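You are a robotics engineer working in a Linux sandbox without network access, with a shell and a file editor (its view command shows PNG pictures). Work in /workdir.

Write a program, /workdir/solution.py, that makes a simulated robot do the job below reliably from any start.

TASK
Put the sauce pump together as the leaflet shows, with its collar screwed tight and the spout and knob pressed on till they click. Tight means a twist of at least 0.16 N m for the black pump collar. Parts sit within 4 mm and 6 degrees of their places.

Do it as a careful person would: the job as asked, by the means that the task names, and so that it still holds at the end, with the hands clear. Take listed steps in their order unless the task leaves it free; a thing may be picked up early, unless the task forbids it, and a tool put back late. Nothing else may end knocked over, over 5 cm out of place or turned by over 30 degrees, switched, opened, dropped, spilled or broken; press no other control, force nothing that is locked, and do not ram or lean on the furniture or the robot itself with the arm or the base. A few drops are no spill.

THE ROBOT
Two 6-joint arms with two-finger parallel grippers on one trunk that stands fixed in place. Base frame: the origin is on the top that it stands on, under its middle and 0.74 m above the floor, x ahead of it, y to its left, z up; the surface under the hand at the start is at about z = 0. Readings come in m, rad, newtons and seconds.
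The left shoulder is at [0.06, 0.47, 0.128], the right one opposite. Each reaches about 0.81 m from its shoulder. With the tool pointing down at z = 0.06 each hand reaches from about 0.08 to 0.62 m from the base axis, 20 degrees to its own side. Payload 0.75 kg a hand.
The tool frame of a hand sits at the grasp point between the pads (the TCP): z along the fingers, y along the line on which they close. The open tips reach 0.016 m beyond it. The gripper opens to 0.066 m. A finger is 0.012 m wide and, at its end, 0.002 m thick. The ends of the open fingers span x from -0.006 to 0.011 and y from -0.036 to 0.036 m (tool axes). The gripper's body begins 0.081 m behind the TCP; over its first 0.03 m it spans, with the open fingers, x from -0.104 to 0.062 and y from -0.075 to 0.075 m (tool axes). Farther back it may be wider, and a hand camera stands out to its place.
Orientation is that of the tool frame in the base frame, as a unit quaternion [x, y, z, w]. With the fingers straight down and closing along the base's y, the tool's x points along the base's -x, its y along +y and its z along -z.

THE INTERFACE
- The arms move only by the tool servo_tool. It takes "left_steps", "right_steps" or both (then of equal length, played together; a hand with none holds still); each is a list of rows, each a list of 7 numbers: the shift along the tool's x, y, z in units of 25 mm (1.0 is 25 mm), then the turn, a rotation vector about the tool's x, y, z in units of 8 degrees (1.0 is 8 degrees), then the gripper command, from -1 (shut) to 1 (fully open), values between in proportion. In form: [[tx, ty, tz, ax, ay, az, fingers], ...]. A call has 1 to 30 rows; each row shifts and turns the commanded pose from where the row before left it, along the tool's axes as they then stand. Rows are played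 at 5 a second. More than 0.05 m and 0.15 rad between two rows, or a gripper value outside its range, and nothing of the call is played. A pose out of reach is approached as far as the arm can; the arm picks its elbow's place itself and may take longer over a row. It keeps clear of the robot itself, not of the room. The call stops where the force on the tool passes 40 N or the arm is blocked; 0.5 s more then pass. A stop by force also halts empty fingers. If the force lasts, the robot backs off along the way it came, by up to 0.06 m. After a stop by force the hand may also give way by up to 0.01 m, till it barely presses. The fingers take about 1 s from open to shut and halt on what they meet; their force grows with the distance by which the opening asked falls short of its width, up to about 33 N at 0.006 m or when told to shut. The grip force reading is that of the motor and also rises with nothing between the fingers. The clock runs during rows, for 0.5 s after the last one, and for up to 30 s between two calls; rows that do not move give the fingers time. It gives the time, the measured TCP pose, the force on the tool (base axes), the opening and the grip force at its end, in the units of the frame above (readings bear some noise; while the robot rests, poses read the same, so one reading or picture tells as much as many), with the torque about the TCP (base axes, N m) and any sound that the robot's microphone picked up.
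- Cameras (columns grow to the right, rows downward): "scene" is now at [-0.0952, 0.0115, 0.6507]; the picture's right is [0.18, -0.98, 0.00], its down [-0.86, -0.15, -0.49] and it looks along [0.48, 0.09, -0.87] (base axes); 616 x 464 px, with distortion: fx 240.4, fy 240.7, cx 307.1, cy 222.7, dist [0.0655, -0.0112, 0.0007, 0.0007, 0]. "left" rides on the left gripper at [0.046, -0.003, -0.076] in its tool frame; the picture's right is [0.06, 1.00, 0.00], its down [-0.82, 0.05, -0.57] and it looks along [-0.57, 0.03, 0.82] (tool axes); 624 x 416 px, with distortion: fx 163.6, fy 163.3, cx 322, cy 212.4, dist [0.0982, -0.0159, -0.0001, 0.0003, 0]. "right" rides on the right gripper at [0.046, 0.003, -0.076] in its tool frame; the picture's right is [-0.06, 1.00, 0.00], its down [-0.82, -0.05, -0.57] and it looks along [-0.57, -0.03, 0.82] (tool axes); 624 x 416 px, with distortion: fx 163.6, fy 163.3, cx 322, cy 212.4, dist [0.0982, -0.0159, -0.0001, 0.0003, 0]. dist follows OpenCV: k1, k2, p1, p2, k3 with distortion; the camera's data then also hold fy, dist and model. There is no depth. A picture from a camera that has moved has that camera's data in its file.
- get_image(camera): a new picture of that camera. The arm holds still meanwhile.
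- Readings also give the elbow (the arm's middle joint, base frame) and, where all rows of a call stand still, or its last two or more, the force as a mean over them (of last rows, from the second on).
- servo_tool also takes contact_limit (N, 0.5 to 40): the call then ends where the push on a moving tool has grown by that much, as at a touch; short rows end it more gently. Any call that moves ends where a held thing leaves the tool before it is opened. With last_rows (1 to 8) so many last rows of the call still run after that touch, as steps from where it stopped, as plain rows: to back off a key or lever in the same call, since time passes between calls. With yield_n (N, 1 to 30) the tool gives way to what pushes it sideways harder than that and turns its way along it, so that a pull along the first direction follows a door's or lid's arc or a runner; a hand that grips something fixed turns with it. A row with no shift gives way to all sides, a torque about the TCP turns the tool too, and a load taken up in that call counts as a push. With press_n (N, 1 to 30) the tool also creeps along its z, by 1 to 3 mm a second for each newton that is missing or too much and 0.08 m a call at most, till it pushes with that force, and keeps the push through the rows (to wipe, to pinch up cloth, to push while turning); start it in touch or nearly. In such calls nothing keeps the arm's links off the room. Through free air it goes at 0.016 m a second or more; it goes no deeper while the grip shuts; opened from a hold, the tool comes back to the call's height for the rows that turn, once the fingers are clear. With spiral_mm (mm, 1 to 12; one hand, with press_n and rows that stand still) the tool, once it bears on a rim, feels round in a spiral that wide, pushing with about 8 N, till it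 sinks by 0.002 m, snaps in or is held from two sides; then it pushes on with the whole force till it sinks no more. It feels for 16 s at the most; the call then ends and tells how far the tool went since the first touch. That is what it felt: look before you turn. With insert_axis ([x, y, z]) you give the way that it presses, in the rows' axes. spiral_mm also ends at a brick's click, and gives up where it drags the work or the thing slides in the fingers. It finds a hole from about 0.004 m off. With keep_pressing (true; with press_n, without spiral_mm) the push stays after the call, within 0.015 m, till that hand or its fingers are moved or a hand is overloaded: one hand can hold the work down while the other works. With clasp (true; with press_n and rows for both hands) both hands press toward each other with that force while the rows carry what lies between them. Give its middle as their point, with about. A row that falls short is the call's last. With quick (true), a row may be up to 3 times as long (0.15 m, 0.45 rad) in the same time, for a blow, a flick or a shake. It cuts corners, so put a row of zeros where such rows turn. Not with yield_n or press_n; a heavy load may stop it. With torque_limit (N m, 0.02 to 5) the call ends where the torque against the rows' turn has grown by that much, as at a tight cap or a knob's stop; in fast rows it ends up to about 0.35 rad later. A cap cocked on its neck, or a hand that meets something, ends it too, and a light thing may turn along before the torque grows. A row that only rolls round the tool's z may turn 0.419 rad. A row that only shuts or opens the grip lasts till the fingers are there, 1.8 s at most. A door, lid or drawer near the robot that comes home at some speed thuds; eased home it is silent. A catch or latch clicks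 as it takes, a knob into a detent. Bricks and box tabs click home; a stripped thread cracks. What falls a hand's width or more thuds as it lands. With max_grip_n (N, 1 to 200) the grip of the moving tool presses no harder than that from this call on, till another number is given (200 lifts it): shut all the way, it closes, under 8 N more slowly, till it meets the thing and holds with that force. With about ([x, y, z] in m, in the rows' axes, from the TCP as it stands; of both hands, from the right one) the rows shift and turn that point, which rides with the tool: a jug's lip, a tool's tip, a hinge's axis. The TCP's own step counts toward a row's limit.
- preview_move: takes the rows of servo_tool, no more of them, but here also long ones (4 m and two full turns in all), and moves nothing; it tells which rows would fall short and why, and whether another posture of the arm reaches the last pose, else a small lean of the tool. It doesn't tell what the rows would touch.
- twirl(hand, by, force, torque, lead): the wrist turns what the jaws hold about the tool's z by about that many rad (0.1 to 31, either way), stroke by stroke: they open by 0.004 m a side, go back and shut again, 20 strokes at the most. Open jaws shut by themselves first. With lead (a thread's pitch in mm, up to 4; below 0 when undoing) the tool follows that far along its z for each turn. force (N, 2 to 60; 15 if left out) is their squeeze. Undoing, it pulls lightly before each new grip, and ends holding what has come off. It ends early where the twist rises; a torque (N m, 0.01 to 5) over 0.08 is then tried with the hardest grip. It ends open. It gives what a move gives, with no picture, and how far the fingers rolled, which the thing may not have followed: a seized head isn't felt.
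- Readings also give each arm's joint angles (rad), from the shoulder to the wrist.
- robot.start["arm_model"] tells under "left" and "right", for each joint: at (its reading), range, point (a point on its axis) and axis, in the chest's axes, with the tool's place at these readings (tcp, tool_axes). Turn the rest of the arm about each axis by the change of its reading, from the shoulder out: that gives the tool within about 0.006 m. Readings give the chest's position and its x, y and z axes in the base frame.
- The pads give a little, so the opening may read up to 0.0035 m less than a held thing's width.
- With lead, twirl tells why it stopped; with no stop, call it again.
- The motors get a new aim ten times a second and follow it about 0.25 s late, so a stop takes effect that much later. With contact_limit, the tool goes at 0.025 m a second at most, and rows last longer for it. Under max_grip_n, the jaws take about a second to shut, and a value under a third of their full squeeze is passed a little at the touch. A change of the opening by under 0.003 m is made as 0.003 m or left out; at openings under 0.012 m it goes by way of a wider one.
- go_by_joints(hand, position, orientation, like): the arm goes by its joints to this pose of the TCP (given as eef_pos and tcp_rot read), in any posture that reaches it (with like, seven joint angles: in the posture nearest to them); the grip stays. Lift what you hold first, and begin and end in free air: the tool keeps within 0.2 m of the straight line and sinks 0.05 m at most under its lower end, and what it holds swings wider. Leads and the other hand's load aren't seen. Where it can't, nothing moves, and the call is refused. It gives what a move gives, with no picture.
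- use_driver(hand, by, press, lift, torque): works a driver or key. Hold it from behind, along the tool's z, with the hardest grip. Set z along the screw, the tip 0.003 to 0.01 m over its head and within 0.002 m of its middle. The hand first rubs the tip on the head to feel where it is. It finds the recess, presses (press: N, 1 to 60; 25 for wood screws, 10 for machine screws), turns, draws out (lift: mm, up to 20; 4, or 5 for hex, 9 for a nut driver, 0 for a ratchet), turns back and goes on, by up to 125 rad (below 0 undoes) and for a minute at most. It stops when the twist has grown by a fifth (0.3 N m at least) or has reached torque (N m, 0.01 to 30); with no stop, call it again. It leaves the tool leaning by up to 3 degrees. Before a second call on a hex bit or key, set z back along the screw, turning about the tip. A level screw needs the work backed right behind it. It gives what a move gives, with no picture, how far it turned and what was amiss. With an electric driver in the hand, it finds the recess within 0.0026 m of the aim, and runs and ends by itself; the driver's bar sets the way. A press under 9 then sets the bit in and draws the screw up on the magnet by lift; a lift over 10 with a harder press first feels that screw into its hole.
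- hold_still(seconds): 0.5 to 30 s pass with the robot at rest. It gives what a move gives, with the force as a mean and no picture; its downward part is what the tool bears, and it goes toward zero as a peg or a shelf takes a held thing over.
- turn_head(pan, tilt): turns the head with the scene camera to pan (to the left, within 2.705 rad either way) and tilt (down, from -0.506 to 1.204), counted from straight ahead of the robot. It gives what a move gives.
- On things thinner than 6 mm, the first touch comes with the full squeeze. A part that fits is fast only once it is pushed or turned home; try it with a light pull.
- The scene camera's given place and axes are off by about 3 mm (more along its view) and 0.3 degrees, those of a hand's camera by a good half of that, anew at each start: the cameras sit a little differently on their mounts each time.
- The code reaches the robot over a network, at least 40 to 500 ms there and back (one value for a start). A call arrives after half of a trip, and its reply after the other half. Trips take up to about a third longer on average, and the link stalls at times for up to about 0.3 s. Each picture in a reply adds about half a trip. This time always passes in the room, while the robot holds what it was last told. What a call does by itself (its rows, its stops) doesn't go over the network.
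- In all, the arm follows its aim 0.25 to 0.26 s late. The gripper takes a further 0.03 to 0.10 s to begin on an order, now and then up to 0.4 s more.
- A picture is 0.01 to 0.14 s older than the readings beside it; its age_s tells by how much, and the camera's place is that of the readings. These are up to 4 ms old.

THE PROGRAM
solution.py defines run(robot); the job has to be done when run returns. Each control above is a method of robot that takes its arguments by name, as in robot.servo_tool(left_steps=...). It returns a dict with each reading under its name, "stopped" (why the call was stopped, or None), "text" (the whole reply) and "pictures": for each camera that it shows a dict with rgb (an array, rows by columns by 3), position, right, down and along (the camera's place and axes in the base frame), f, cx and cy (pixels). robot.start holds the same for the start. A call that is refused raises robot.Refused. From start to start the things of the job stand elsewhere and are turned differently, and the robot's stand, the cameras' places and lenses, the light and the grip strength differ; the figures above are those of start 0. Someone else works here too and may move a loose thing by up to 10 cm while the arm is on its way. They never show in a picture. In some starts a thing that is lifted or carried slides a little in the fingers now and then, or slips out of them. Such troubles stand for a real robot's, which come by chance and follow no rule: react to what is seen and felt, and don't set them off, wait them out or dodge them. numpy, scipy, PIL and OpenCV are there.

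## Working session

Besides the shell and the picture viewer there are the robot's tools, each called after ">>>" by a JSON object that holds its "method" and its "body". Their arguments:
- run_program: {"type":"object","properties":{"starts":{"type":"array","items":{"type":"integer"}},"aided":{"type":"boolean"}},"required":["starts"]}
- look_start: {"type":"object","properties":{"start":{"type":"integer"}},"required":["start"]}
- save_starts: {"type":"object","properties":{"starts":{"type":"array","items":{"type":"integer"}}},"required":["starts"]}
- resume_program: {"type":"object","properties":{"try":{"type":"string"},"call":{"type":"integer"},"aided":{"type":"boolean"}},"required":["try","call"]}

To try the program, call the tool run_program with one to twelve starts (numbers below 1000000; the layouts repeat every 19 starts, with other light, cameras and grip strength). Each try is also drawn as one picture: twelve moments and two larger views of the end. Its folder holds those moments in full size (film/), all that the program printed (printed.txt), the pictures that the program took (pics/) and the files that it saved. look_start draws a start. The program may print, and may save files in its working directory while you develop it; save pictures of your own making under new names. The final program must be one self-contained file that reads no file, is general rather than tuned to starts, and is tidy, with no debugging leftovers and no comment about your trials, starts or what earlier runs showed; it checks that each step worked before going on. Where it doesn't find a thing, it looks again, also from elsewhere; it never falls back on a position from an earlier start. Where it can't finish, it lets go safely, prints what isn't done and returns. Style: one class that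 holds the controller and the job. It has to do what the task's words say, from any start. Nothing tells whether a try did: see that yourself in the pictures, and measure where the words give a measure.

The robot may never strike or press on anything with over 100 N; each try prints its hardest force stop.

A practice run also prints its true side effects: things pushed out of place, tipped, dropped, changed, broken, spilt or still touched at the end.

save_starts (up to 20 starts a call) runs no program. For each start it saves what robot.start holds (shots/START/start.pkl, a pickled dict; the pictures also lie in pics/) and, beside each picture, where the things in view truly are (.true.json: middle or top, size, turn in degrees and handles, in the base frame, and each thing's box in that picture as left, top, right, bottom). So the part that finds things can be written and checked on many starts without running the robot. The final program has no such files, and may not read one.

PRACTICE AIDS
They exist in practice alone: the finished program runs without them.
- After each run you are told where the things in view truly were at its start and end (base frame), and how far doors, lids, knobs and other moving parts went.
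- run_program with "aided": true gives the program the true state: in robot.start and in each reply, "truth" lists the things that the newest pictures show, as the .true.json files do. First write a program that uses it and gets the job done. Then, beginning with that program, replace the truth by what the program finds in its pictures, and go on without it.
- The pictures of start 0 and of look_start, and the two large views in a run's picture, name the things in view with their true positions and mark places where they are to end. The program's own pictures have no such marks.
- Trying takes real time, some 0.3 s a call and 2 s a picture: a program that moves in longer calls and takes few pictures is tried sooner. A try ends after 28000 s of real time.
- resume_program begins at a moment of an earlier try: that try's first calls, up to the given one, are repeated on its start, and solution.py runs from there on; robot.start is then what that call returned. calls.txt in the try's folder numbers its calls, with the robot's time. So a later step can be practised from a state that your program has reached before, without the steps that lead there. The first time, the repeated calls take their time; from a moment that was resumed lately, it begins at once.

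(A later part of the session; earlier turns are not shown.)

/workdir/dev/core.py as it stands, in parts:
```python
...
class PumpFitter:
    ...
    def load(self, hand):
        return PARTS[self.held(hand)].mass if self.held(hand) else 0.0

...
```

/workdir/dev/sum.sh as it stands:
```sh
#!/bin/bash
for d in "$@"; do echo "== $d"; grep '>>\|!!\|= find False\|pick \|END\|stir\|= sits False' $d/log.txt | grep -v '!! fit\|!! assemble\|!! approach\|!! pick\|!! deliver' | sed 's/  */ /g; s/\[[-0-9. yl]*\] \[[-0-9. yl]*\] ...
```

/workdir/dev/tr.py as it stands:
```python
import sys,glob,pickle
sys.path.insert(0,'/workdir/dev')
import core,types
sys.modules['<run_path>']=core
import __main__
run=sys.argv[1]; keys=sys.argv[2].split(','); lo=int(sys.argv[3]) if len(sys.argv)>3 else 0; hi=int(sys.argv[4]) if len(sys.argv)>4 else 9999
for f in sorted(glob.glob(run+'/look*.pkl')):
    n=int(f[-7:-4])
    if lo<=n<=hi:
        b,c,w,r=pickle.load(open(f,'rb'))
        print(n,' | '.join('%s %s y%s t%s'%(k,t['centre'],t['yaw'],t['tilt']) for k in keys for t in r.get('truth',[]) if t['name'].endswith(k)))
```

View /workdir/runs/020_start43/film.png

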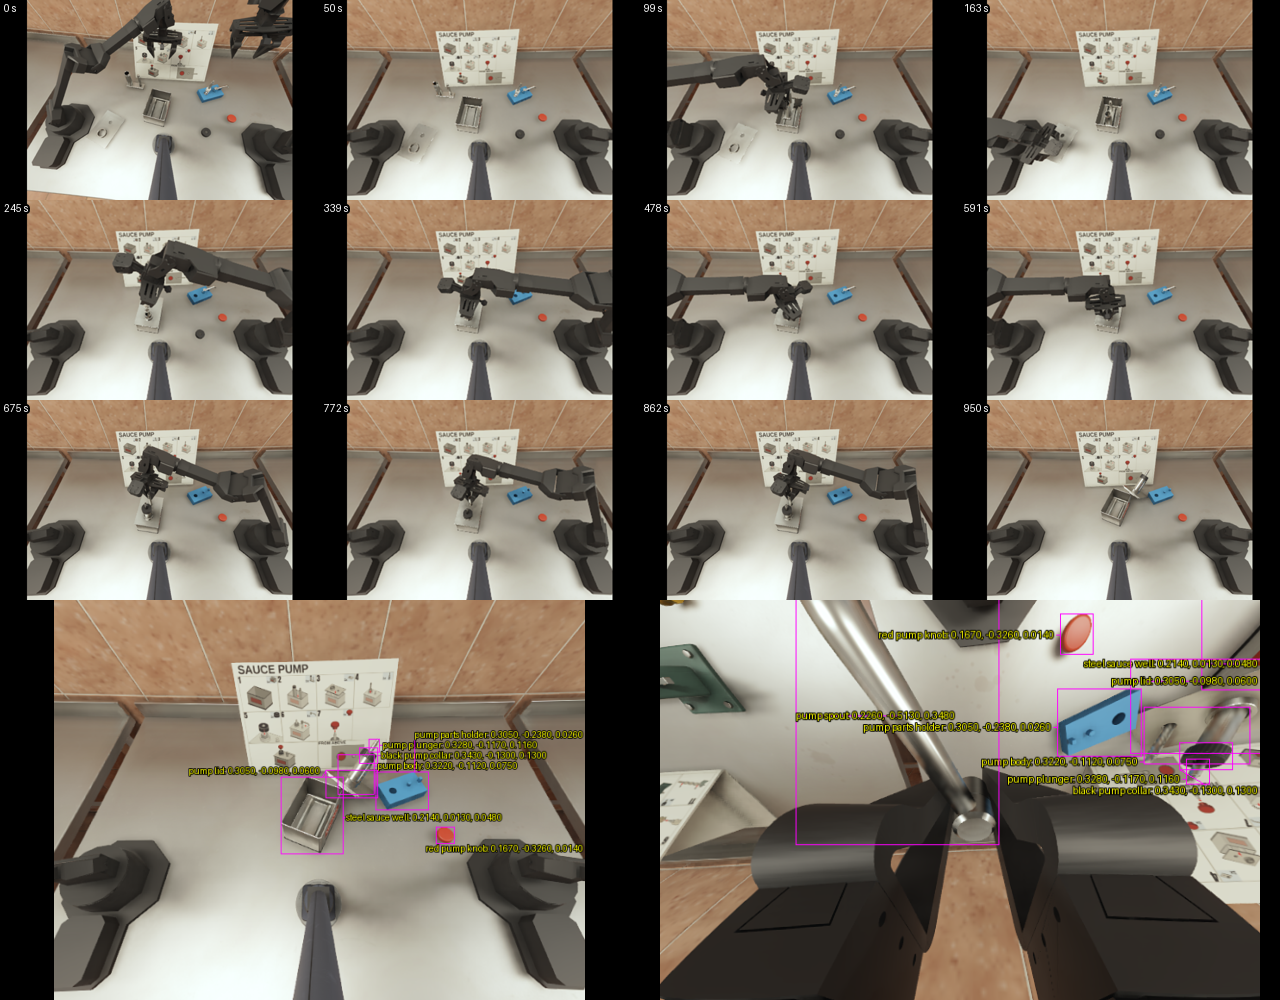

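```bash
cd /workdir && grep "pick spout" -A100 runs/020_start43/log.txt | sed 's/  */ /g' | cut -c1-230 | grep -v "park\|sits spout" | head -95
```

```text
335 601 pick spout {cost=0.1741 hand=right tilt=15 heading=165}
335 601 approach right spout [0.6 -0.2 25.2 y165 l165.0]
335 601 travel left [260.0 500.0 330.0 y0 l180.0]
336 608 glide left z 331.9 err [5. 2.9 1.8] 0.4 F [3.9 0.2 3.5] w 60.7 T 0.00
336 608 travel right [312.8 -264.2 112.6 y98 l165.7]
337 613 glide right z 111.7 err [ 1.6 -0.9 -0.8] 0.5 F [ 0.8 -0.1 3.5] w 39.1 T 0.03
338 613 look right well:0.88 holder:0.88 leaflet:0.82 body:0.90 lid:0.87 plunger:0.88 collar:0.64 spout:0.86 knob:0.83 | err spout(-0.5 0.8 -0.5 -0.0 -0.2) holder(-0.8 0.3 0.0 -0.3 0.0)
338 613 on holder spout [20.1 0.0 34.0 y0 l0.8]
339 616 glide right z 86.7 err [ 0. -1.3 0.4] 0.2 F [-0.1 0.9 4. ] w 39.1 T 0.05
340 616 look right well:0.87 holder:0.88 leaflet:0.80 body:0.88 lid:0.84 plunger:0.88 collar:0.77 spout:0.85 knob:0.79 | err spout(-0.6 0.6 -0.4 -0.1 -0.2) holder(-0.9 0.2 0.0 -0.3 0.0)
340 616 on holder spout [20.2 0.0 34.0 y0 l0.8]
341 619 glide right z 65.1 err [-0.1 -0.2 0. ] 0.1 F [ 0.6 -0.8 2.6] w 39.1 T 0.01
342 620 glide right z 59.0 err [-0.9 0.2 -0.3] 0.3 F [ 0.7 -0.2 3.2] w 39.1 T -0.02
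343 620 look right well:0.86 holder:0.86 leaflet:0.88 body:0.89 lid:0.83 collar:0.58 spout:0.86 | err spout(-0.7 0.6 -0.4 -0.1 -0.2) holder(-0.9 0.1 0.0 -0.3 0.0)
343 620 on holder spout [20.1 0.0 34.1 y0 l0.8]
344 623 squeeze right 0 -> 17.6 29.0
344 623 raise_hand right 0.03
345 625 push right z 88.5 err [ 0.8 -0.2 0.2] 0.3 F [-0.2 1. -5.7] w 17.6 T -0.06
346 625 look right well:0.88 holder:0.79 leaflet:0.80 body:0.89 lid:0.83 spout:0.82 knob:0.77 | err spout(-0.5 0.8 -0.8 0.8 -0.7)
346 625 in hand spout grip pt [ 1.8 -0. 9. ] axis [-0.244 0.008 -0.97 ] world [311.5 -250.3 64.2 y-65 l0.3]
346 625 deliver spout .
346 625 plan spout .
346 625 = plan {cost=0.09192 hand=right} 0.0s
346 625 lower spout {cost=0.09192 hand=right}
346 625 travel right [202.6 41.1 168.9 y160 l166.1]
347 631 glide right z 169.2 err [ 0.8 0.6 -0.1] 0.2 F [ -5.2 -11.9 -4.1] w 17.6 T -0.02
348 631 look right well:0.84 body:0.85 lid:0.85 plunger:0.86 spout:0.83 | err body(0.3 1.1 -0.2 0.6 0.4) spout(-0.4 1.2 0.1 0.6 -1.3)
348 631 on well body [-1.5 0.0 11.8 y178 l0.4]
348 631 in hand spout grip pt [ 1.9 -0.1 8.9] axis [-0.244 0.008 -0.97 ] world [204.3 42.0 145.1 y-10 l0.7]
349 631 look scene well:0.92 holder:0.89 leaflet:0.90 body:0.87 lid:0.88 plunger:0.86 collar:0.85 spout:0.85 knob:0.90 | err spout(-0.3 1.4 0.2 0.7 -1.2)
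349 631 in hand spout grip pt [ 1.9 -0.1 8.9] axis [-0.245 0.007 -0.97 ] world [204.4 42.0 145.2 y-10 l0.8]
350 634 glide right z 163.6 err [ 0.3 0.4 -0.4] 0.2 F [ 6.3 15.2 2. ] w 17.6 T -0.03
351 636 push right z 159.8 err [-0.3 -0.3 -0.1] 0.2 F [ 6. 16. 2.7] w 17.6 T 0.00
352 637 push right z 155.6 err [-0.1 0. -0.3] 0.2 F [ 6.9 16.2 2.4] w 17.6 T -0.04
353 637 look right well:0.86 body:0.75 lid:0.87 plunger:0.86 collar:0.88 spout:0.82 | err body(0.3 1.0 -0.2 0.6 0.4) spout(-0.4 0.8 -0.6 0.3 -0.5)
353 637 on well body [-1.4 0.2 11.8 y179 l0.4]
353 637 in hand spout grip pt [ 2. -0.1 8.8] axis [-0.246 0.008 -0.969] world [203.4 40.9 131.3 y-11 l0.5]
354 639 push right z 158.3 err [-0.9 -0. 2.4] 0.3 F [ -4.3 -12.2 -3.5] w 17.6 T 0.02
355 640 push right z 157.3 err [-0.6 1. 1.4] 0.6 F [0.6 3.7 2.7] w 17.6 T -0.03
356 642 push right z 155.8 err [-0.7 0.2 -0.1] 0.3 F [-2.6 -7.7 -1.7] w 17.6 T 0.01
357 643 push right z 155.6 err [-0.1 -0. -0.3] 0.2 F [-3.8 -7.6 -2.8] w 17.6 T -0.03
358 644 push right z 149.1 err [-1.3 -0.8 -2.8] 0.3 F [2.3 8.2 5.1] w 17.6 T 0.01
359 646 push right z 147.0 err [-1.4 -0.5 -0.9] 0.2 F [0.8 2.7 3. ] w 17.6 T 0.00
360 647 push right z 143.9 err [-1.3 0. -0.1] 0.2 F [0.2 0.8 2.8] w 17.6 T -0.02
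361 649 push right z 139.2 err [-1.3 0. -0.7] 0.3 F [0.6 4.6 3.8] w 17.6 T -0.00
362 650 push right z 138.1 err [-1. 0.4 2.2] 0.1 F [ 2.3 6.8 10.5] w 17.6 T -0.02
363 652 push right z 138.1 err [-0.9 0.5 6.2] 0.3 F [-1.9 0.1 9.6] w 17.6 T -0.10
364 652 look right well:0.88 lid:0.83 plunger:0.81 collar:0.80 spout:0.82 | err spout(-0.3 0.6 -0.3 0.9 -0.7)
364 652 in hand spout grip pt [ 2. -0.1 8.8] axis [-0.242 0.006 -0.97 ] world [202.3 41.5 113.9 y-10 l0.3]
364 652 = sits True 0.0s
364 652 press right spout
365 654 bear 10 [201.5 41.0 137.9 y159 l165.8] F [-4.5 -9.9 5. ] T [ 0.26 0.03 -0.02] w 17.6 [('plunger', [0.142, 0.052, 0.098], 1), ('spout', [0.24, 0.034, 0.129], 1)]
366 656 bear 14 [201.6 41.0 137.8 y159 l165.8] F [-2.5 -4.5 9.2] T [ 0.11 0.05 -0.04] w 17.6 [('plunger', [0.142, 0.052, 0.098], 1), ('spout', [0.24, 0.034, 0.129], 1)]
367 658 bear 18 [201.7 41.2 137.7 y161 l165.7] F [-3.6 -5. 15.5] T [-0.17 -0.09 0. ] w 17.6 [('plunger', [0.142, 0.052, 0.098], 1), ('spout', [0.24, 0.035, 0.129], 1)]
368 660 bear 22 [201.8 41.3 137.6 y162 l165.7] F [-0.4 -2.5 19.9] T [-0.3 -0.04 0.08] w 17.6 [('plunger', [0.142, 0.052, 0.098], 1), ('spout', [0.24, 0.035, 0.129], 1)]
369 662 bear 26 [202.0 41.5 134.3 y165 l165.7] F [-0.8 1.2 22.6] T [-0.29 -0.03 0.03] w 17.3 [('plunger', [0.142, 0.052, 0.098], 1), ('spout', [0.24, 0.035, 0.129], 1)]
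370 663 bear 30 [202.4 40.7 125.3 y174 l165.7] F [-1.9 -0.4 17.8] T [ 0.07 0.06 -0.12] w 17.1 [('plunger', [0.142, 0.051, 0.098], 0), ('spout', [0.24, 0.035, 0.128], 0)]
371 665 bear 34 [202.6 40.1 116.3 y-178 l165.9] F [-2.7 -0.3 18.2] T [ 0.03 0.05 -0.06] w 15.1 [('plunger', [0.142, 0.051, 0.098], 0), ('spout', [0.24, 0.036, 0.129], 0)]
372 667 bear 38 [202.7 40.2 116.2 y-177 l165.9] F [-5.6 -9.2 17.8] T [ 0.34 -0.23 -0.1 ] w 15.1 [('plunger', [0.142, 0.051, 0.098], 0), ('spout', [0.241, 0.037, 0.129], 0)]
373 669 bear 42 [202.7 40.3 116.1 y-177 l165.9] F [-2.9 -3.7 23.9] T [ 0.11 -0.1 0.05] w 15.1 [('plunger', [0.142, 0.051, 0.098], 0), ('spout', [0.241, 0.037, 0.128], 0)]
374 671 bear 46 [202.8 40.5 116.0 y-176 l165.9] F [-0.6 0. 31.4] T [-0.19 0. 0.1 ] w 15.1 [('plunger', [0.142, 0.051, 0.098], 0), ('spout', [0.241, 0.037, 0.128], 0)]
375 673 bear 0 [202.7 40.6 116.2 y-176 l165.9] F [-4.1 -9.6 1.4] T [ 0.17 -0.34 -0.06] w 15.1 [('plunger', [0.142, 0.051, 0.098], 0), ('spout', [0.241, 0.037, 0.129], 0)]
375 673 !! press Trouble('the spout does not click')
375 673 raise_hand right 0.05253
376 675 push right z 163.8 err [ 1.6 0.4 -5.2] 0.9 F [ 1.1 3.8 -1.6] w 15.1 T 0.04
376 675 !! deliver Trouble('the spout does not click')
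376 675 !! fit Trouble('the spout does not click')
376 675 back_off
376 675 fit spout
377 675 look scene well:0.91 holder:0.89 leaflet:0.89 body:0.84 lid:0.87 plunger:0.62 collar:0.78 spout:0.70 knob:0.90 | err 
377 675 goals spout
377 675 plan spout .
377 675 = plan {cost=0.08751 hand=right} 0.0s
377 675 = goals . 0.0s
377 675 deliver spout .
377 675 plan spout .
377 675 = plan {cost=0.08751 hand=right} 0.0s
377 675 lower spout {cost=0.08751 hand=right}
377 675 travel right [202.7 40.8 169.1 y160 l166.1]
378 677 glide right z 159.2 err [ -0.3 0.1 -10.2] 1.4 F [ 6.8 18.2 -1.6] w 15.1 T 0.06
379 677 look right well:0.90 body:0.55 lid:0.87 plunger:0.49 spout:0.66 | err body(-0.7 -1.1 -43.1 -0.3 -0.6) spout(-7.3 -3.0 9.3 -11.3 29.3)
379 677 on well body [-1.5 0.3 11.9 y179 l0.4]
379 677 in hand spout grip pt [-4.2 -0.1 -2.8] axis [-0.692 -0.007 -0.722] world [207.4 38.2 149.9 y-17 l30.3]
379 677 !! lower Trouble('the spout has slid in the fingers')
379 677 raise_hand right 0
380 680 push right z 162.4 err [-0.8 -0.3 3.2] 0.2 F [ -6.9 -15.2 -9.7] w 15.1 T 0.05
380 680 !! deliver Trouble('the spout has slid in the fingers')
380 680 !! fit Trouble('the spout has slid in the fingers')
380 680 back_off
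380 680 fit spout
381 680 look scene well:0.91 holder:0.89 leaflet:0.90 body:0.82 lid:0.87 plunger:0.63 collar:0.78 spout:0.81 knob:0.90 | err 
381 680 goals spout
381 680 plan spout .
381 680 = plan {cost=0.1844 hand=right} 0.0s
381 680 = goals . 0.0s
```

```bash
cd /workdir && grep -h "bear\|heard" runs/020_start43/log.txt | sed -n '14,200p' | sed 's/  */ /g' | cut -c1-200 | head -50; grep -n -i "snap\|click\|heard" runs/020_start43/calls.txt | head
```

```text
373 669 bear 42 [202.7 40.3 116.1 y-177 l165.9] F [-2.9 -3.7 23.9] T [ 0.11 -0.1 0.05] w 15.1 [('plunger', [0.142, 0.051, 0.098], 0), ('spout', [0.241, 0.037, 0.128], 0)]
374 671 bear 46 [202.8 40.5 116.0 y-176 l165.9] F [-0.6 0. 31.4] T [-0.19 0. 0.1 ] w 15.1 [('plunger', [0.142, 0.051, 0.098], 0), ('spout', [0.241, 0.037, 0.128], 0)]
375 673 bear 0 [202.7 40.6 116.2 y-176 l165.9] F [-4.1 -9.6 1.4] T [ 0.17 -0.34 -0.06] w 15.1 [('plunger', [0.142, 0.051, 0.098], 0), ('spout', [0.241, 0.037, 0.129], 0)]
440 806 bear 10 [203.1 39.3 117.5 y169 l163.3] F [-3.6 -6.4 2.7] T [ 0.33 -0.23 -0.09] w 14.9 [('plunger', [0.142, 0.05, 0.098], 0), ('spout', [0.24, 0.034, 0.129], 2)]
441 808 bear 14 [203.1 39.4 117.5 y169 l163.3] F [-1.2 2.1 9.9] T [0.02 0.06 0. ] w 14.9 [('plunger', [0.142, 0.05, 0.098], 0), ('spout', [0.24, 0.034, 0.129], 2)]
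442 810 bear 18 [203.1 39.3 117.5 y171 l163.4] F [-4.1 -4.3 8. ] T [ 0.3 -0.24 -0.08] w 14.9 [('plunger', [0.142, 0.05, 0.098], 0), ('spout', [0.24, 0.034, 0.129], 1)]
443 812 bear 22 [203.2 39.5 117.3 y172 l163.4] F [-4.3 -2.3 13.9] T [ 0.33 -0.28 -0.09] w 14.9 [('plunger', [0.142, 0.05, 0.098], 0), ('spout', [0.24, 0.034, 0.129], 1)]
444 814 bear 26 [203.2 39.2 116.6 y173 l163.4] F [-4. -2.9 18.7] T [ 0.18 -0.24 -0.06] w 14.9 [('plunger', [0.142, 0.05, 0.098], 0), ('spout', [0.24, 0.034, 0.129], 1)]
445 815 bear 30 [203.5 39.5 116.3 y175 l163.3] F [ -5.7 -10.1 20.9] T [ 0.31 -0.23 -0.02] w 14.9 [('plunger', [0.142, 0.05, 0.098], 0), ('spout', [0.24, 0.035, 0.129], 1)]
446 817 bear 34 [203.5 39.5 115.8 y174 l163.3] F [-3.4 -3.7 26.9] T [ 0.25 -0.09 -0.04] w 15.1 [('plunger', [0.142, 0.05, 0.098], 0), ('spout', [0.24, 0.035, 0.128], 0)]
447 819 bear 38 [203.5 39.5 115.8 y175 l163.3] F [-3.7 -2.5 33.8] T [-0.01 -0.07 0.07] w 15.1 [('plunger', [0.142, 0.05, 0.098], 0), ('spout', [0.24, 0.035, 0.128], 0)]
448 821 bear 0 [203.0 38.6 116.1 y177 l163.4] F [-3.9 -5.6 -2.3] T [ 0.69 -0.19 -0.15] w 15.1 [('plunger', [0.142, 0.049, 0.098], 0), ('spout', [0.24, 0.034, 0.129], 0)]
467 845 bear 10 [204.6 40.4 116.4 y164 l162.4] F [-5.7 -9.6 -0.7] T [ 0.12 -0.35 -0.02] w 14.9 [('plunger', [0.143, 0.051, 0.099], 1), ('spout', [0.241, 0.034, 0.129], 1)]
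468 847 bear 14 [204.7 40.5 116.3 y165 l162.4] F [ -4.8 -10.3 5. ] T [-0.02 -0.42 -0.07] w 14.9 [('plunger', [0.143, 0.051, 0.099], 0), ('spout', [0.241, 0.034, 0.129], 1)]
469 849 bear 18 [204.8 40.7 116.3 y168 l162.4] F [ -5.6 -10.6 6.4] T [ 0.23 -0.31 -0.05] w 14.9 [('plunger', [0.143, 0.051, 0.099], 0), ('spout', [0.241, 0.035, 0.129], 1)]
470 850 bear 22 [204.8 40.8 116.3 y168 l162.4] F [-3.1 -7.1 13.3] T [ 0.03 -0.35 -0.02] w 14.9 [('plunger', [0.143, 0.051, 0.099], 0), ('spout', [0.241, 0.035, 0.129], 1)]
471 852 bear 26 [204.8 40.8 116.3 y168 l162.3] F [ 1.1 4.8 21.4] T [-0.46 -0.25 0.06] w 14.9 [('plunger', [0.143, 0.051, 0.099], 0), ('spout', [0.241, 0.035, 0.129], 1)]
472 854 bear 30 [204.8 40.8 116.2 y168 l162.3] F [-2. -2.8 23.1] T [-0.15 -0.26 -0.02] w 14.9 [('plunger', [0.143, 0.051, 0.099], 0), ('spout', [0.241, 0.035, 0.129], 1)]
473 856 bear 34 [204.9 40.8 116.1 y168 l162.2] F [ -5.3 -10.6 22.7] T [ 0.12 -0.47 -0.15] w 14.9 [('plunger', [0.143, 0.051, 0.099], 0), ('spout', [0.241, 0.035, 0.129], 1)]
474 858 bear 38 [204.9 40.8 116.0 y166 l162.1] F [ 2.8 7.4 35.8] T [-0.43 -0.48 0.05] w 14.9 [('plunger', [0.143, 0.051, 0.099], 0), ('spout', [0.241, 0.035, 0.129], 1)]
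475 860 bear 0 [204.7 40.6 116.4 y165 l162.1] F [-2.3 -4.5 -1.8] T [ 0.17 -0.34 -0.07] w 15.1 [('plunger', [0.143, 0.051, 0.099], 0), ('spout', [0.241, 0.035, 0.129], 1)]
494 883 bear 10 [203.5 40.1 116.6 y165 l162.2] F [-5. -8.2 -1.2] T [ 0.19 -0.26 -0.12] w 15.1 [('plunger', [0.142, 0.051, 0.098], 0), ('spout', [0.241, 0.034, 0.129], 1)]
495 885 bear 14 [203.6 40.3 116.5 y165 l162.2] F [2.4 6.5 8.3] T [-0.35 0.05 0.11] w 15.1 [('plunger', [0.143, 0.051, 0.098], 0), ('spout', [0.241, 0.034, 0.129], 1)]
496 887 bear 18 [203.6 40.2 116.5 y166 l162.3] F [-4.7 -6.4 5.6] T [ 0.18 0.04 -0.05] w 15.1 [('plunger', [0.143, 0.051, 0.098], 0), ('spout', [0.241, 0.034, 0.129], 1)]
497 889 bear 22 [203.6 40.3 116.3 y167 l162.2] F [-0.9 1.7 13.6] T [-0.14 -0.19 0.02] w 15.1 [('plunger', [0.143, 0.051, 0.098], 0), ('spout', [0.241, 0.035, 0.129], 1)]
498 891 bear 26 [203.9 40.6 116.1 y168 l162.2] F [-2.2 -0.4 16.7] T [-0.17 -0.22 0.07] w 15.1 [('plunger', [0.143, 0.051, 0.098], 0), ('spout', [0.241, 0.035, 0.129], 0)]
499 892 bear 30 [203.9 40.5 115.8 y168 l162.2] F [ 0.7 6.5 24.3] T [-0.49 -0.18 0.11] w 15.1 [('plunger', [0.143, 0.051, 0.098], 0), ('spout', [0.241, 0.035, 0.129], 0)]
500 894 bear 34 [203.8 40.5 115.7 y168 l162.1] F [-0.9 1.9 26.4] T [-0.3 -0.12 0.06] w 15.1 [('plunger', [0.143, 0.051, 0.098], 0), ('spout', [0.241, 0.035, 0.129], 0)]
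501 896 bear 38 [203.8 40.5 115.7 y168 l162.1] F [-4.4 -4.4 26.9] T [ 0.04 -0.16 -0.04] w 15.1 [('plunger', [0.143, 0.051, 0.098], 0), ('spout', [0.241, 0.035, 0.128], 0)]
502 898 bear 42 [203.9 40.5 115.6 y168 l162.1] F [-1.6 1.4 33.4] T [-0.32 -0.38 0. ] w 15.1 [('plunger', [0.143, 0.051, 0.098], 0), ('spout', [0.241, 0.035, 0.128], 0)]
503 900 bear 0 [203.9 40.4 116.2 y171 l162.1] F [-0.5 -1.9 -1.1] T [-0.15 -0.22 0.11] w 15.1 [('plunger', [0.143, 0.051, 0.098], 0), ('spout', [0.241, 0.035, 0.129], 0)]
521 922 bear 10 [203.7 39.6 116.0 y163 l162.3] F [-5.6 -8.5 -1.8] T [ 0.29 -0.09 -0.05] w 14.9 [('plunger', [0.143, 0.051, 0.098], 0), ('spout', [0.241, 0.034, 0.129], 1)]
522 924 bear 14 [203.7 40.0 115.9 y165 l162.2] F [-6.2 -9.1 0.7] T [ 0.34 -0.31 -0.08] w 14.9 [('plunger', [0.142, 0.051, 0.098], 0), ('spout', [0.241, 0.035, 0.129], 0)]
523 926 bear 18 [203.8 40.1 115.9 y166 l162.2] F [-1.3 -1.5 9.6] T [-0.09 0.03 0.03] w 14.9 [('plunger', [0.142, 0.051, 0.098], 0), ('spout', [0.241, 0.035, 0.129], 0)]
524 928 bear 22 [203.9 40.2 115.8 y167 l162.2] F [-5.9 -9.6 11.6] T [ 0.23 -0.36 -0.05] w 14.9 [('plunger', [0.142, 0.051, 0.098], 0), ('spout', [0.241, 0.035, 0.129], 0)]
525 930 bear 26 [203.9 40.4 115.7 y168 l162.1] F [ -6.7 -12.4 16.5] T [ 0.24 -0.43 -0.15] w 14.9 [('plunger', [0.143, 0.051, 0.098], 0), ('spout', [0.241, 0.035, 0.129], 0)]
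526 932 bear 30 [204.0 40.5 115.7 y168 l162.1] F [-4.4 -8.7 22.8] T [ 0.01 -0.34 0.03] w 14.9 [('plunger', [0.143, 0.051, 0.098], 0), ('spout', [0.241, 0.035, 0.129], 0)]
527 934 bear 34 [204.0 40.5 115.6 y167 l162.2] F [ -6.4 -10. 26.1] T [ 0.13 -0.35 -0.1 ] w 14.9 [('plunger', [0.143, 0.051, 0.098], 0), ('spout', [0.241, 0.035, 0.129], 0)]
528 935 bear 38 [204.1 40.5 115.6 y167 l162.2] F [-4.7 -8.7 30.5] T [-0.05 -0.25 0. ] w 14.9 [('plunger', [0.143, 0.051, 0.098], 0), ('spout', [0.241, 0.036, 0.129], 0)]
529 937 bear 42 [204.1 40.7 115.4 y167 l162.2] F [ -6.1 -12. 32.2] T [ 0.11 -0.21 -0.1 ] w 14.9 [('plunger', [0.143, 0.051, 0.098], 0), ('spout', [0.241, 0.036, 0.129], 0)]
530 939 bear 0 [203.9 40.6 115.7 y167 l162.2] F [0.4 1.4 4.7] T [-0.23 -0.15 0.04] w 14.9 [('plunger', [0.143, 0.051, 0.098], 0), ('spout', [0.241, 0.035, 0.129], 0)]
```

```bash
cd /workdir && for r in 44 46 49 50 51; do grep "press [lr]" -A12 runs/020_start$r/log.txt | grep "press\|bear\|heard" | sed 's/  */ /g; s/T \[[^]]*\]//' | cut -c1-170; done | head -100
```

```text
387 633 press left spout
388 635 bear 10 [370.3 95.0 139.4 y2 l155.9] F [ 0.8 -1.6 11. ]  w 17.7 [('plunger', [0.309, 0.105, 0.098], 0), ('spout', [0.407, 0.087, 0.128], 0)]
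389 637 bear 14 [370.3 95.0 139.4 y2 l155.9] F [ 1.6 -4.5 13.8]  w 17.7 [('plunger', [0.309, 0.105, 0.098], 0), ('spout', [0.407, 0.087, 0.128], 0)]
390 639 >> servo_tool None heard: snap
390 639 bear 18 [369.6 95.2 138.4 y2 l155.9] F [ 4. -4.4 17.3]  w 17.7 [('plunger', [0.309, 0.105, 0.098], 0), ('spout', [0.407, 0.088, 0.127], 0)]
391 641 bear 0 [369.6 95.3 138.4 y2 l155.9] F [ 1.2 -0.9 5.7]  w 17.7 [('plunger', [0.309, 0.105, 0.098], 0), ('spout', [0.407, 0.088, 0.128], 0)]
392 642 bear 0 [369.6 95.3 138.6 y2 l155.9] F [-1.8 4.3 2.8]  w 17.7 [('plunger', [0.309, 0.105, 0.098], 0)]
420 684 press left knob
421 686 bear 10 [309.9 109.7 189.0 y-50 l149.8] F [-3.2 3.7 5.2]  w 38.2 [('plunger', [0.31, 0.105, 0.098], 0), ('knob', [0.31, 0.104, 0.173], 1)]
422 688 bear 14 [310.1 109.3 188.9 y-49 l150.0] F [-3.6 4.8 10.3]  w 38.2 [('plunger', [0.31, 0.104, 0.098], 1), ('knob', [0.311, 0.104, 0.173], 1)]
423 690 bear 18 [310.0 108.9 188.7 y-49 l150.0] F [-2.3 5.1 14. ]  w 38.2 [('plunger', [0.309, 0.104, 0.098], 1), ('knob', [0.31, 0.104, 0.173], 1)]
424 692 >> servo_tool None heard: snap
424 692 bear 22 [309.8 108.9 187.7 y-49 l150.0] F [-3.3 2.6 20.1]  w 38.2 [('plunger', [0.309, 0.104, 0.098], 1), ('knob', [0.31, 0.104, 0.172], 1)]
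425 693 bear 0 [310.0 109.0 187.9 y-49 l149.9] F [-1.3 0.4 4.1]  w 38.2 [('plunger', [0.31, 0.104, 0.098], 1), ('knob', [0.31, 0.104, 0.172], 1)]
426 695 bear 0 [310.1 109.1 187.9 y-49 l150.0] F [-1. 1.1 3.8]  w 38.2 [('plunger', [0.31, 0.104, 0.098], 1)]
413 820 press right spout
414 823 bear 10 [237.6 0.7 139.8 y65 l165.2] F [ 0.7 -4.4 5.8]  w 17.8 [('plunger', [0.19, -0.04, 0.098], 0), ('spout', [0.265, 0.025, 0.129], 0)]
415 826 bear 14 [237.6 0.7 139.7 y64 l165.4] F [-0.6 -6.2 6.7]  w 17.8 [('plunger', [0.19, -0.04, 0.098], 0), ('spout', [0.265, 0.025, 0.129], 0)]
416 828 bear 18 [237.6 0.8 139.5 y64 l165.6] F [-1.4 -5.4 12.8]  w 17.8 [('plunger', [0.19, -0.04, 0.098], 0), ('spout', [0.265, 0.025, 0.128], 0)]
417 830 bear 22 [237.6 0.9 139.4 y64 l165.6] F [ 0.8 -0.9 18.9]  w 17.8 [('plunger', [0.19, -0.04, 0.098], 0), ('spout', [0.265, 0.025, 0.128], 0)]
418 832 >> servo_tool None heard: snap
418 832 bear 26 [238.1 1.4 137.0 y64 l165.8] F [ 1.3 -0.5 20.3]  w 17.8 [('plunger', [0.19, -0.04, 0.098], 0), ('spout', [0.265, 0.025, 0.127], 0)]
419 834 bear 0 [238.0 1.3 137.0 y62 l166.0] F [ 0.6 -2.6 3.8]  w 17.8 [('plunger', [0.19, -0.04, 0.098], 0), ('spout', [0.265, 0.025, 0.128], 0)]
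420 836 bear 0 [237.9 1.3 137.0 y62 l165.9] F [1.8 4.2 8.2]  w 17.8 [('plunger', [0.19, -0.04, 0.098], 0)]
455 895 press right knob
456 900 bear 10 [191.9 -39.6 192.3 y97 l154.6] F [-0.2 -2.4 7.1]  w 37.7 [('plunger', [0.19, -0.039, 0.098], 1), ('knob', [0.189, -0.037, 0.173], 2)]
457 902 bear 14 [191.8 -40.0 192.2 y98 l154.9] F [-1.2 -5. 9.3]  w 37.7 [('plunger', [0.19, -0.039, 0.098], 1), ('knob', [0.189, -0.038, 0.173], 2)]
458 904 bear 18 [191.9 -39.8 192.0 y98 l154.9] F [-1.3 -5.5 12.6]  w 37.7 [('plunger', [0.19, -0.039, 0.098], 1), ('knob', [0.189, -0.038, 0.173], 2)]
459 906 bear 22 [191.8 -39.6 191.8 y97 l154.9] F [ 0.6 -5.9 17.7]  w 37.7 [('plunger', [0.19, -0.039, 0.098], 1), ('knob', [0.189, -0.038, 0.173], 2)]
460 908 >> servo_tool None heard: snap
460 908 bear 26 [191.1 -39.2 191.3 y97 l155.2] F [-0.2 -6.6 21.3]  w 37.7 [('plunger', [0.19, -0.038, 0.098], 1), ('knob', [0.188, -0.037, 0.172], 2)]
461 910 bear 0 [191.2 -39.1 191.5 y98 l155.2] F [1.3 5.5 5.8]  w 37.7 [('plunger', [0.19, -0.038, 0.098], 1), ('knob', [0.189, -0.037, 0.172], 1)]
462 912 bear 0 [191.3 -39.2 191.5 y97 l155.1] F [0. 0.9 4. ]  w 37.7 [('plunger', [0.19, -0.038, 0.098], 1)]
395 663 press right spout
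396 666 bear 10 [414.7 1.8 139.9 y-9 l158.3] F [3.3 6.2 3.9]  w 17.8 [('plunger', [0.363, 0.037, 0.098], 0), ('spout', [0.447, -0.015, 0.129], 0)]
397 668 bear 14 [414.9 2.0 139.6 y-9 l158.4] F [-4.8 -7.9 3.8]  w 17.8 [('plunger', [0.363, 0.038, 0.098], 0), ('spout', [0.447, -0.015, 0.129], 0)]
398 670 bear 18 [415.2 2.8 139.7 y-10 l158.6] F [-0.8 -2.8 9.1]  w 17.8 [('plunger', [0.363, 0.038, 0.098], 0), ('spout', [0.448, -0.014, 0.129], 0)]
399 671 bear 22 [415.4 2.7 139.5 y-10 l158.5] F [ 4.4 6.9 15.5]  w 17.8 [('plunger', [0.363, 0.038, 0.098], 0), ('spout', [0.448, -0.014, 0.128], 0)]
400 673 bear 26 [415.2 2.5 139.4 y-10 l158.5] F [ 5. 8.2 17.2]  w 17.8 [('plunger', [0.363, 0.037, 0.098], 0), ('spout', [0.448, -0.014, 0.128], 0)]
401 675 bear 30 [415.0 1.8 139.1 y-10 l158.5] F [-3.3 -6.9 13.4]  w 17.8 [('plunger', [0.363, 0.037, 0.098], 0), ('spout', [0.447, -0.015, 0.128], 0)]
402 677 >> servo_tool None heard: snap
402 677 bear 34 [415.2 2.1 138.3 y-12 l158.6] F [ 0. -0.7 16.1]  w 17.8 [('plunger', [0.363, 0.037, 0.098], 0), ('spout', [0.447, -0.015, 0.128], 0)]
403 678 bear 0 [411.9 2.5 141.2 y-12 l158.7] F [-3.1 -4.6 -6.9]  w 17.8 [('plunger', [0.361, 0.037, 0.099], 2), ('spout', [0.445, -0.014, 0.131], 2)]
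404 680 bear 0 [411.8 2.5 141.3 y-12 l158.6] F [ 5. 7.6 -3.4]  w 17.8 [('plunger', [0.361, 0.037, 0.099], 2)]
440 740 press left knob
441 742 bear 10 [360.5 35.4 189.1 y-54 l156.3] F [-1.8 3. 5.7]  w 38.1 [('plunger', [0.362, 0.036, 0.098], 1), ('knob', [0.362, 0.036, 0.173], 1)]
442 744 bear 14 [360.6 35.3 189.0 y-55 l156.2] F [ 2.6 -1.7 12.3]  w 38.1 [('plunger', [0.362, 0.036, 0.098], 1), ('knob', [0.362, 0.036, 0.173], 1)]
443 746 bear 18 [360.2 36.1 188.9 y-54 l156.2] F [-1.8 1.8 13.5]  w 38.1 [('plunger', [0.362, 0.037, 0.098], 1), ('knob', [0.361, 0.037, 0.173], 1)]
444 748 >> servo_tool None heard: snap
444 748 bear 22 [360.2 36.3 187.9 y-54 l156.4] F [-0.2 1.2 18.2]  w 38.1 [('plunger', [0.362, 0.037, 0.098], 1), ('knob', [0.361, 0.037, 0.172], 1)]
445 750 bear 0 [360.4 36.4 188.1 y-55 l156.4] F [-0.8 0.4 2.7]  w 38.1 [('plunger', [0.362, 0.037, 0.098], 1), ('knob', [0.361, 0.037, 0.172], 1)]
446 751 bear 0 [360.5 36.7 188.1 y-55 l156.5] F [-3.3 6. -2.8]  w 38.1 [('plunger', [0.362, 0.037, 0.098], 1)]
380 668 press right spout
381 670 bear 10 [308.3 72.9 137.6 y59 l158.1] F [-3.5 -8.9 6.9]  w 17.8 [('plunger', [0.323, 0.135, 0.098], 0), ('spout', [0.294, 0.041, 0.129], 0)]
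382 672 bear 14 [308.2 72.9 137.6 y58 l158.2] F [-2.9 -8.1 11.3]  w 17.8 [('plunger', [0.323, 0.135, 0.098], 0), ('spout', [0.294, 0.041, 0.129], 0)]
383 674 >> servo_tool None heard: snap
383 674 bear 18 [308.0 72.5 136.4 y59 l158.5] F [-2.6 -7.9 14. ]  w 17.8 [('plunger', [0.323, 0.135, 0.098], 0), ('spout', [0.294, 0.041, 0.128], 0)]
384 676 bear 0 [308.1 72.6 136.3 y59 l158.4] F [ 0.8 1.1 13.6]  w 17.8 [('plunger', [0.324, 0.135, 0.098], 0), ('spout', [0.294, 0.041, 0.128], 0)]
385 677 bear 0 [308.2 72.6 136.2 y59 l158.5] F [ 0.4 -1.4 9.6]  w 17.8 [('plunger', [0.323, 0.135, 0.098], 0)]
414 725 press left knob
415 729 bear 10 [329.6 133.9 190.6 y-58 l156.3] F [-0.1 -0.3 9.6]  w 38.1 [('plunger', [0.324, 0.135, 0.098], 1), ('knob', [0.325, 0.134, 0.173], 1)]
416 730 bear 14 [329.2 134.1 190.5 y-58 l156.4] F [ 1.3 -0.3 12. ]  w 38.1 [('plunger', [0.324, 0.135, 0.098], 0), ('knob', [0.325, 0.134, 0.173], 1)]
417 732 bear 18 [329.1 134.0 190.5 y-58 l156.4] F [ 2.4 -0.6 16.5]  w 38.1 [('plunger', [0.324, 0.135, 0.098], 0), ('knob', [0.325, 0.134, 0.173], 1)]
418 734 bear 22 [329.2 133.9 190.4 y-58 l156.4] F [ 2.4 -2. 23. ]  w 38.1 [('plunger', [0.324, 0.135, 0.098], 1), ('knob', [0.325, 0.134, 0.173], 1)]
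419 736 >> servo_tool None heard: snap
419 736 bear 26 [329.0 134.7 189.4 y-58 l156.7] F [-4. 4.1 20.1]  w 38.1 [('plunger', [0.324, 0.135, 0.098], 0), ('knob', [0.324, 0.135, 0.172], 0)]
420 738 bear 0 [328.8 134.9 189.4 y-57 l156.8] F [-2.7 2.2 2.4]  w 38.1 [('plunger', [0.324, 0.135, 0.098], 0), ('knob', [0.324, 0.135, 0.172], 0)]
421 740 bear 0 [328.6 135.1 189.4 y-58 l156.9] F [0.2 0.6 2.9]  w 38.1 [('plunger', [0.324, 0.135, 0.098], 0)]
399 761 press right spout
400 764 bear 10 [181.7 85.7 138.6 y145 l148.8] F [ 1.3 7.2 11. ]  w 17.7 [('plunger', [0.238, 0.067, 0.098], 0), ('spout', [0.144, 0.097, 0.128], 0)]
401 766 bear 14 [181.5 84.1 138.4 y145 l149.0] F [-3.9 -4.5 6.3]  w 17.7 [('plunger', [0.238, 0.066, 0.098], 1), ('spout', [0.143, 0.096, 0.129], 1)]
402 768 bear 18 [181.5 84.0 138.4 y145 l149.2] F [ 0.4 1.5 12.1]  w 17.7 [('plunger', [0.238, 0.066, 0.098], 1), ('spout', [0.143, 0.096, 0.129], 1)]
403 770 >> servo_tool None heard: snap
403 770 bear 22 [181.4 84.7 137.2 y145 l149.2] F [ 3.7 9.7 19.5]  w 17.7 [('plunger', [0.238, 0.066, 0.098], 1), ('spout', [0.143, 0.096, 0.128], 1)]
404 772 bear 0 [181.5 84.5 137.3 y146 l149.4] F [-3.9 -6.3 1.3]  w 17.7 [('plunger', [0.238, 0.066, 0.098], 1), ('spout', [0.143, 0.096, 0.128], 1)]
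405 774 bear 0 [181.5 84.4 137.3 y146 l149.4] F [-5.8 -9. 1.9]  w 17.7 [('plunger', [0.238, 0.066, 0.098], 1)]
440 838 press left knob
441 841 bear 10 [238.3 65.9 196.5 y-58 l147.4] F [-1.1 4.4 4. ]  w 37.2 [('plunger', [0.238, 0.067, 0.098], 1), ('knob', [0.239, 0.065, 0.173], 2)]
442 843 bear 14 [238.1 65.9 196.4 y-59 l147.6] F [-0.9 2.1 11. ]  w 37.2 [('plunger', [0.238, 0.067, 0.098], 1), ('knob', [0.238, 0.065, 0.173], 2)]
443 845 bear 18 [238.4 65.7 196.2 y-58 l147.7] F [-1.8 5.3 12.6]  w 37.2 [('plunger', [0.238, 0.067, 0.098], 2), ('knob', [0.239, 0.065, 0.173], 2)]
444 846 >> servo_tool None heard: snap
444 846 bear 22 [238.4 65.4 195.0 y-58 l147.8] F [-2.2 4.3 20.3]  w 37.2 [('plunger', [0.239, 0.067, 0.098], 2), ('knob', [0.239, 0.064, 0.172], 2)]
445 848 bear 0 [238.3 65.3 195.3 y-58 l148.0] F [0.9 0.5 3.4]  w 37.2 [('plunger', [0.238, 0.067, 0.098], 2), ('knob', [0.239, 0.064, 0.172], 2)]
446 850 bear 0 [238.1 65.7 195.3 y-57 l148.2] F [-2.1 5. 0.7]  w 37.2 [('plunger', [0.238, 0.067, 0.098], 2)]
```

```bash
cd /workdir && dev/sum.sh runs/020_start{44,46,49,50,51} | cut -c1-150 | grep -v END; grep -B30 "!! chosen\|neither hand" runs/020_start51/log.txt | sed 's/  */ /g' | cut -c1-190 | head -60
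```

```text
== runs/020_start44
 24 58 pick body {cost=0.1755 hand=left tilt=15 heading=270}
 77 135 = sits False 0.0s
 90 154 = sits False 0.0s
 91 154 pick lid {cost=0.1664 hand=left tilt=15 heading=90}
140 222 pick plunger {cost=0.02292 hand=left tilt=30 heading=30}
193 300 pick collar {cost=0.2919 hand=right tilt=30 heading=30}
362 597 pick spout {cost=0.403 hand=left tilt=22.5 heading=15}
390 639 >> heard: snap
396 648 pick knob {cost=0.1532 hand=left tilt=30 heading=30}
424 692 >> heard: snap
== runs/020_start46
 24 64 pick body {cost=0.1742 hand=left tilt=7.5 heading=270}
 82 168 pick lid {cost=0.03746 hand=left tilt=15 heading=270}
 93 193 >> servo_tool stopped in row 8 (left hand): the held thing left the tool; the commanded pose is now the measured one stopped in row 8 (left ha
 93 193 !! travel Trouble('the lid has slipped out of the fingers')
 93 193 !! lower Trouble('the lid has slipped out of the fingers')
 99 204 pick lid {cost=0.02087 hand=left tilt=15 heading=270}
148 284 pick plunger {cost=0.006472 hand=right tilt=22.5 heading=150}
206 390 pick collar {cost=0.02398 hand=right tilt=15 heading=60}
378 746 pick spout {cost=0.1715 hand=right tilt=15 heading=15}
404 799 = sits False 0.0s
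405 802 stir right  0.0034 0.02618
418 832 >> heard: snap
424 842 pick knob {cost=0.1355 hand=right tilt=22.5 heading=180}
460 908 >> heard: snap
== runs/020_start49
 24 61 pick body {cost=0.1409 hand=left tilt=15 heading=270}
 77 142 = sits False 0.0s
 78 142 pick lid {cost=0.134 hand=left tilt=15 heading=270}
125 209 pick plunger {cost=0.0548 hand=right tilt=30 heading=135}
181 295 pick collar {cost=0.02358 hand=left tilt=15 heading=300}
216 348 = sits False 0.0s
217 350 stir left  0.0034 0
364 613 pick spout {cost=0.8146 hand=right tilt=22.5 heading=30}
402 677 >> heard: snap
408 685 pick knob {cost=0.006995 hand=left tilt=22.5 heading=300}
444 748 >> heard: snap
== runs/020_start50
 22 60 pick body {cost=0.05704 hand=left tilt=15 heading=90}
 72 133 = sits False 0.0s
 73 133 pick lid {cost=0.1478 hand=left tilt=15 heading=90}
118 200 pick plunger {cost=0.02805 hand=left tilt=30 heading=0}
169 271 pick collar {cost=0.5994 hand=right tilt=37.5 heading=330}
346 591 pick spout {cost=0.08038 hand=right tilt=22.5 heading=165}
369 630 = sits False 0.0s
370 632 stir right  0.0034 0.02618
383 674 >> heard: snap
389 682 pick knob {cost=0.009639 hand=left tilt=22.5 heading=270}
419 736 >> heard: snap
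== runs/020_start51
 24 68 pick body {cost=0.06123 hand=left tilt=15 heading=90}
 73 151 pick lid {cost=0.05112 hand=left tilt=15 heading=90}
116 221 pick plunger {cost=0.0255 hand=right tilt=30 heading=120}
169 310 pick collar {cost=0.08946 hand=right tilt=15 heading=75}
338 637 pick spout {cost=0.6575 hand=right tilt=22.5 heading=210}
373 714 pick spout {cost=0.4149 hand=right tilt=30 heading=345}
403 770 >> heard: snap
409 779 pick knob {cost=0.0312 hand=left tilt=30 heading=315}
444 846 >> heard: snap
338 637 pick spout {cost=0.6575 hand=right tilt=22.5 heading=210}
338 637 approach right spout [1.7 1.0 25.0 y-150 l157.5]
338 637 park left
338 637 travel left [260.0 500.0 330.0 y0 l180.0]
339 644 glide left z 328.0 err [ 4.8 0.3 -2. ] 1.1 F [4.8 0.4 4.7] w 60.8 T 0.02
339 644 travel right [503.1 -201.2 109.7 y127 l158.1]
340 650 glide right z 110.7 err [-0. -1. 1.] 0.7 F [-9.9 -3.8 -0.1] w 38.7 T -0.03
341 650 look right well:0.89 holder:0.89 body:0.88 lid:0.89 plunger:0.88 collar:0.65 spout:0.88 | err spout(0.8 -0.8 -0.7 0.4 -0.1) holder(0.3 -0.4 0.0 -0.7 0.0)
341 650 on holder spout [20.2 -0.0 33.7 y0 l0.9]
342 653 glide right z 84.8 err [-0.6 0.7 0.1] 0.3 F [1.8 1. 2.9] w 38.7 T 0.00
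343 653 look right well:0.89 holder:0.88 body:0.88 lid:0.87 plunger:0.89 collar:0.68 spout:0.88 | err spout(0.7 -0.9 -0.7 0.4 -0.1) holder(0.3 -0.5 0.0 -0.7 0.0)
343 653 on holder spout [20.2 -0.0 33.7 y0 l0.9]
344 656 glide right z 64.7 err [ 1. -0.7 0.4] 0.3 F [ 1.1 -0.1 3. ] w 38.7 T 0.04
345 658 glide right z 56.7 err [-0.6 1.2 -2.1] 0.5 F [3. 0.9 2.5] w 38.7 T -0.01
346 658 look right well:0.88 holder:0.88 body:0.86 lid:0.89 plunger:0.89 collar:0.83 spout:0.88 | err spout(0.6 -0.9 -0.6 0.4 -0.1) holder(0.3 -0.6 0.0 -0.6 0.0)
346 658 on holder spout [20.2 -0.0 33.8 y0 l0.9]
347 660 glide right z 61.1 err [-0.6 0.9 2.3] 0.4 F [ 8.8 4.3 -2.2] w 38.7 T 0.01
348 660 look right well:0.88 holder:0.87 body:0.87 lid:0.89 plunger:0.85 collar:0.83 spout:0.88 | err spout(0.7 -0.9 -0.6 0.4 -0.1) holder(0.3 -0.6 0.0 -0.6 0.0)
348 660 on holder spout [20.2 -0.0 33.8 y0 l0.9]
349 663 glide right z 60.0 err [ 1.9 -1.6 1.2] 0.3 F [-3.1 -2. 2.3] w 38.7 T 0.03
350 663 look right well:0.88 holder:0.88 body:0.90 lid:0.89 plunger:0.91 collar:0.87 spout:0.86 | err spout(0.6 -1.0 -0.6 0.4 -0.1) holder(0.3 -0.7 0.0 -0.6 0.0)
350 663 on holder spout [20.2 -0.0 33.8 y-0 l0.9]
351 666 squeeze right 0 -> 17.4 33.0
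351 666 raise_hand right 0.03
352 668 push right z 85.8 err [-0.9 -0.5 -3.1] 0.5 F [ 2.1 1.7 -4.1] w 17.4 T -0.02
353 668 look right well:0.90 holder:0.83 lid:0.84 plunger:0.84 collar:0.76 spout:0.73 knob:0.76 | err spout(0.6 0.4 0.2 -0.1 0.6)
353 668 in hand spout grip pt [ 0.1 -0.1 11.4] axis [-0.384 0.012 -0.923] world [488.7 -183.6 60.7 y-77 l0.6]
353 668 deliver spout .
353 668 plan spout .
353 668 = plan {cost=inf} 0.0s
353 668 !! deliver Trouble('neither hand can take the spout to its place')
353 668 !! fit Trouble('neither hand can take the spout to its place')
```

```bash
cd /workdir && grep "^ *\(8[6-9]\|9[0-9]\) " runs/020_start46/log.txt | sed 's/  */ /g' | cut -c1-250; python3 dev/tr.py runs/020_start46 lid 85 100; sed -n '90,96p' runs/020_start46/calls.txt | cut -c1-200; python3 - <<'E'
import pickle
b,c,w,r=pickle.load(open('/workdir/runs/020_start46/look094.pkl','rb')); print(r.keys()); print(r['text'][:600])
E
```

```text
 86 178 look left well:0.84 body:0.84 lid:0.75 | err lid(-0.7 1.1 0.0 0.2 0.0)
 87 181 glide left z 33.7 err [-0.6 1.7 -1.8] 0.6 F [-0.4 0.9 2.4] w 63.6 T 0.00
 88 182 glide left z 30.9 err [-0.4 -0.5 1.2] 0.2 F [0.9 0.2 2.5] w 63.6 T 0.01
 89 182 look left well:0.89 body:0.82 lid:0.73 | err lid(-0.7 1.1 0.0 0.2 0.0)
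 90 186 squeeze left 0 -> 43.7 32.9
 90 186 raise_hand left 0.03
 91 188 push left z 57.5 err [-0.1 0.7 -1.9] 0.3 F [ 0.9 -0.2 -7.9] w 43.7 T 0.03
 92 188 look left well:0.88 body:0.83 lid:0.71 | err lid(-0.7 1.0 0.8 -0.2 0.4)
 92 188 in hand lid grip pt [1.6 0.2 9.2] axis [-0.257 0.008 -0.966] world [174.9 152.0 28.8 y-5 l0.4]
 92 188 deliver lid .
 92 188 plan lid .
 92 188 = plan {cost=0.0103 hand=left} 0.0s
 92 188 lower lid {cost=0.0103 hand=left}
 92 188 park right
 92 188 travel left [190.9 -37.5 176.4 y-46 l165.2]
 93 193 >> servo_tool stopped in row 8 (left hand): the held thing left the tool; the commanded pose is now the measured one stopped in row 8 (left hand): the held thing left the tool; the commanded pose is now the measured one
 93 193 lose lid
 93 193 doubt lid
 93 193 !! travel Trouble('the lid has slipped out of the fingers')
 93 193 !! lower Trouble('the lid has slipped out of the fingers')
 93 193 !! deliver Trouble('the lid has slipped out of the fingers')
 93 193 !! fit Trouble('the lid has slipped out of the fingers')
 93 193 back_off
 93 193 let_go left
 94 195 bear 0 [154.2 147.3 163.2 y-88 l165.3] F [-0.2 -2. 0.5] T [ 0.1 0.14 -0.01] w 0.0 [('plunger', [0.426, -0.099, 0.078], 0)]
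 95 198 squeeze left 0.021 -> 21.1 0.0
 96 201 push left z 214.5 err [-0.2 -0.1 -1.8] 0.3 F [ 0.1 -1.4 -5.3] w 21.1 T 0.04
 96 201 raise_hand left 0.06
 97 204 push left z 272.9 err [ 0.8 0. -1.7] 0.3 F [-1.6 4.8 -5.3] w 21.1 T 0.00
 97 204 fit lid
 98 204 look scene well:0.89 holder:0.87 leaflet:0.90 body:0.88 plunger:0.88 collar:0.89 spout:0.83 knob:0.90 | err 
 99 204 look left well:0.86 holder:0.84 leaflet:0.87 body:0.76 knob:0.89 | err 
 99 204 find {} lid .
 99 204 = find True 0.8s
 99 204 goals lid
 99 204 plan lid .
 99 204 = plan {cost=0.02087 hand=left tilt=15 heading=270} 0.2s
 99 204 = goals . 0.2s
 99 204 plan lid .
 99 204 = plan {cost=0.02087 hand=left tilt=15 heading=270} 0.1s
 99 204 pick lid {cost=0.02087 hand=left tilt=15 heading=270}
 99 204 approach left lid [-31.0 0.7 29.7 y-90 l165.0]
 99 204 park right
 99 204 travel left [135.7 178.1 82.8 y-94 l165.0]
 99 204 regain_aim left
86 lid [0.176, 0.15, 0.012] y-6.0 t0
89 lid [0.176, 0.15, 0.012] y-6.0 t0
92 lid [0.175, 0.15, 0.04] y-5.0 t0
98 lid [0.166, 0.159, 0.012] y-4.0 t0
99 lid [0.166, 0.159, 0.012] y-4.0 t0
90 185.7 s servo_tool
91 187.8 s servo_tool
92 188.2 s get_image
93 193.3 s servo_tool
94 195.4 s servo_tool
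95 198.1 s servo_tool
96 200.8 s servo_toolTraceback (most recent call last):
  File "<stdin>", line 2, in <module>
FileNotFoundError: [Errno 2] No such file or directory: '/workdir/runs/020_start46/look094.pkl'
```

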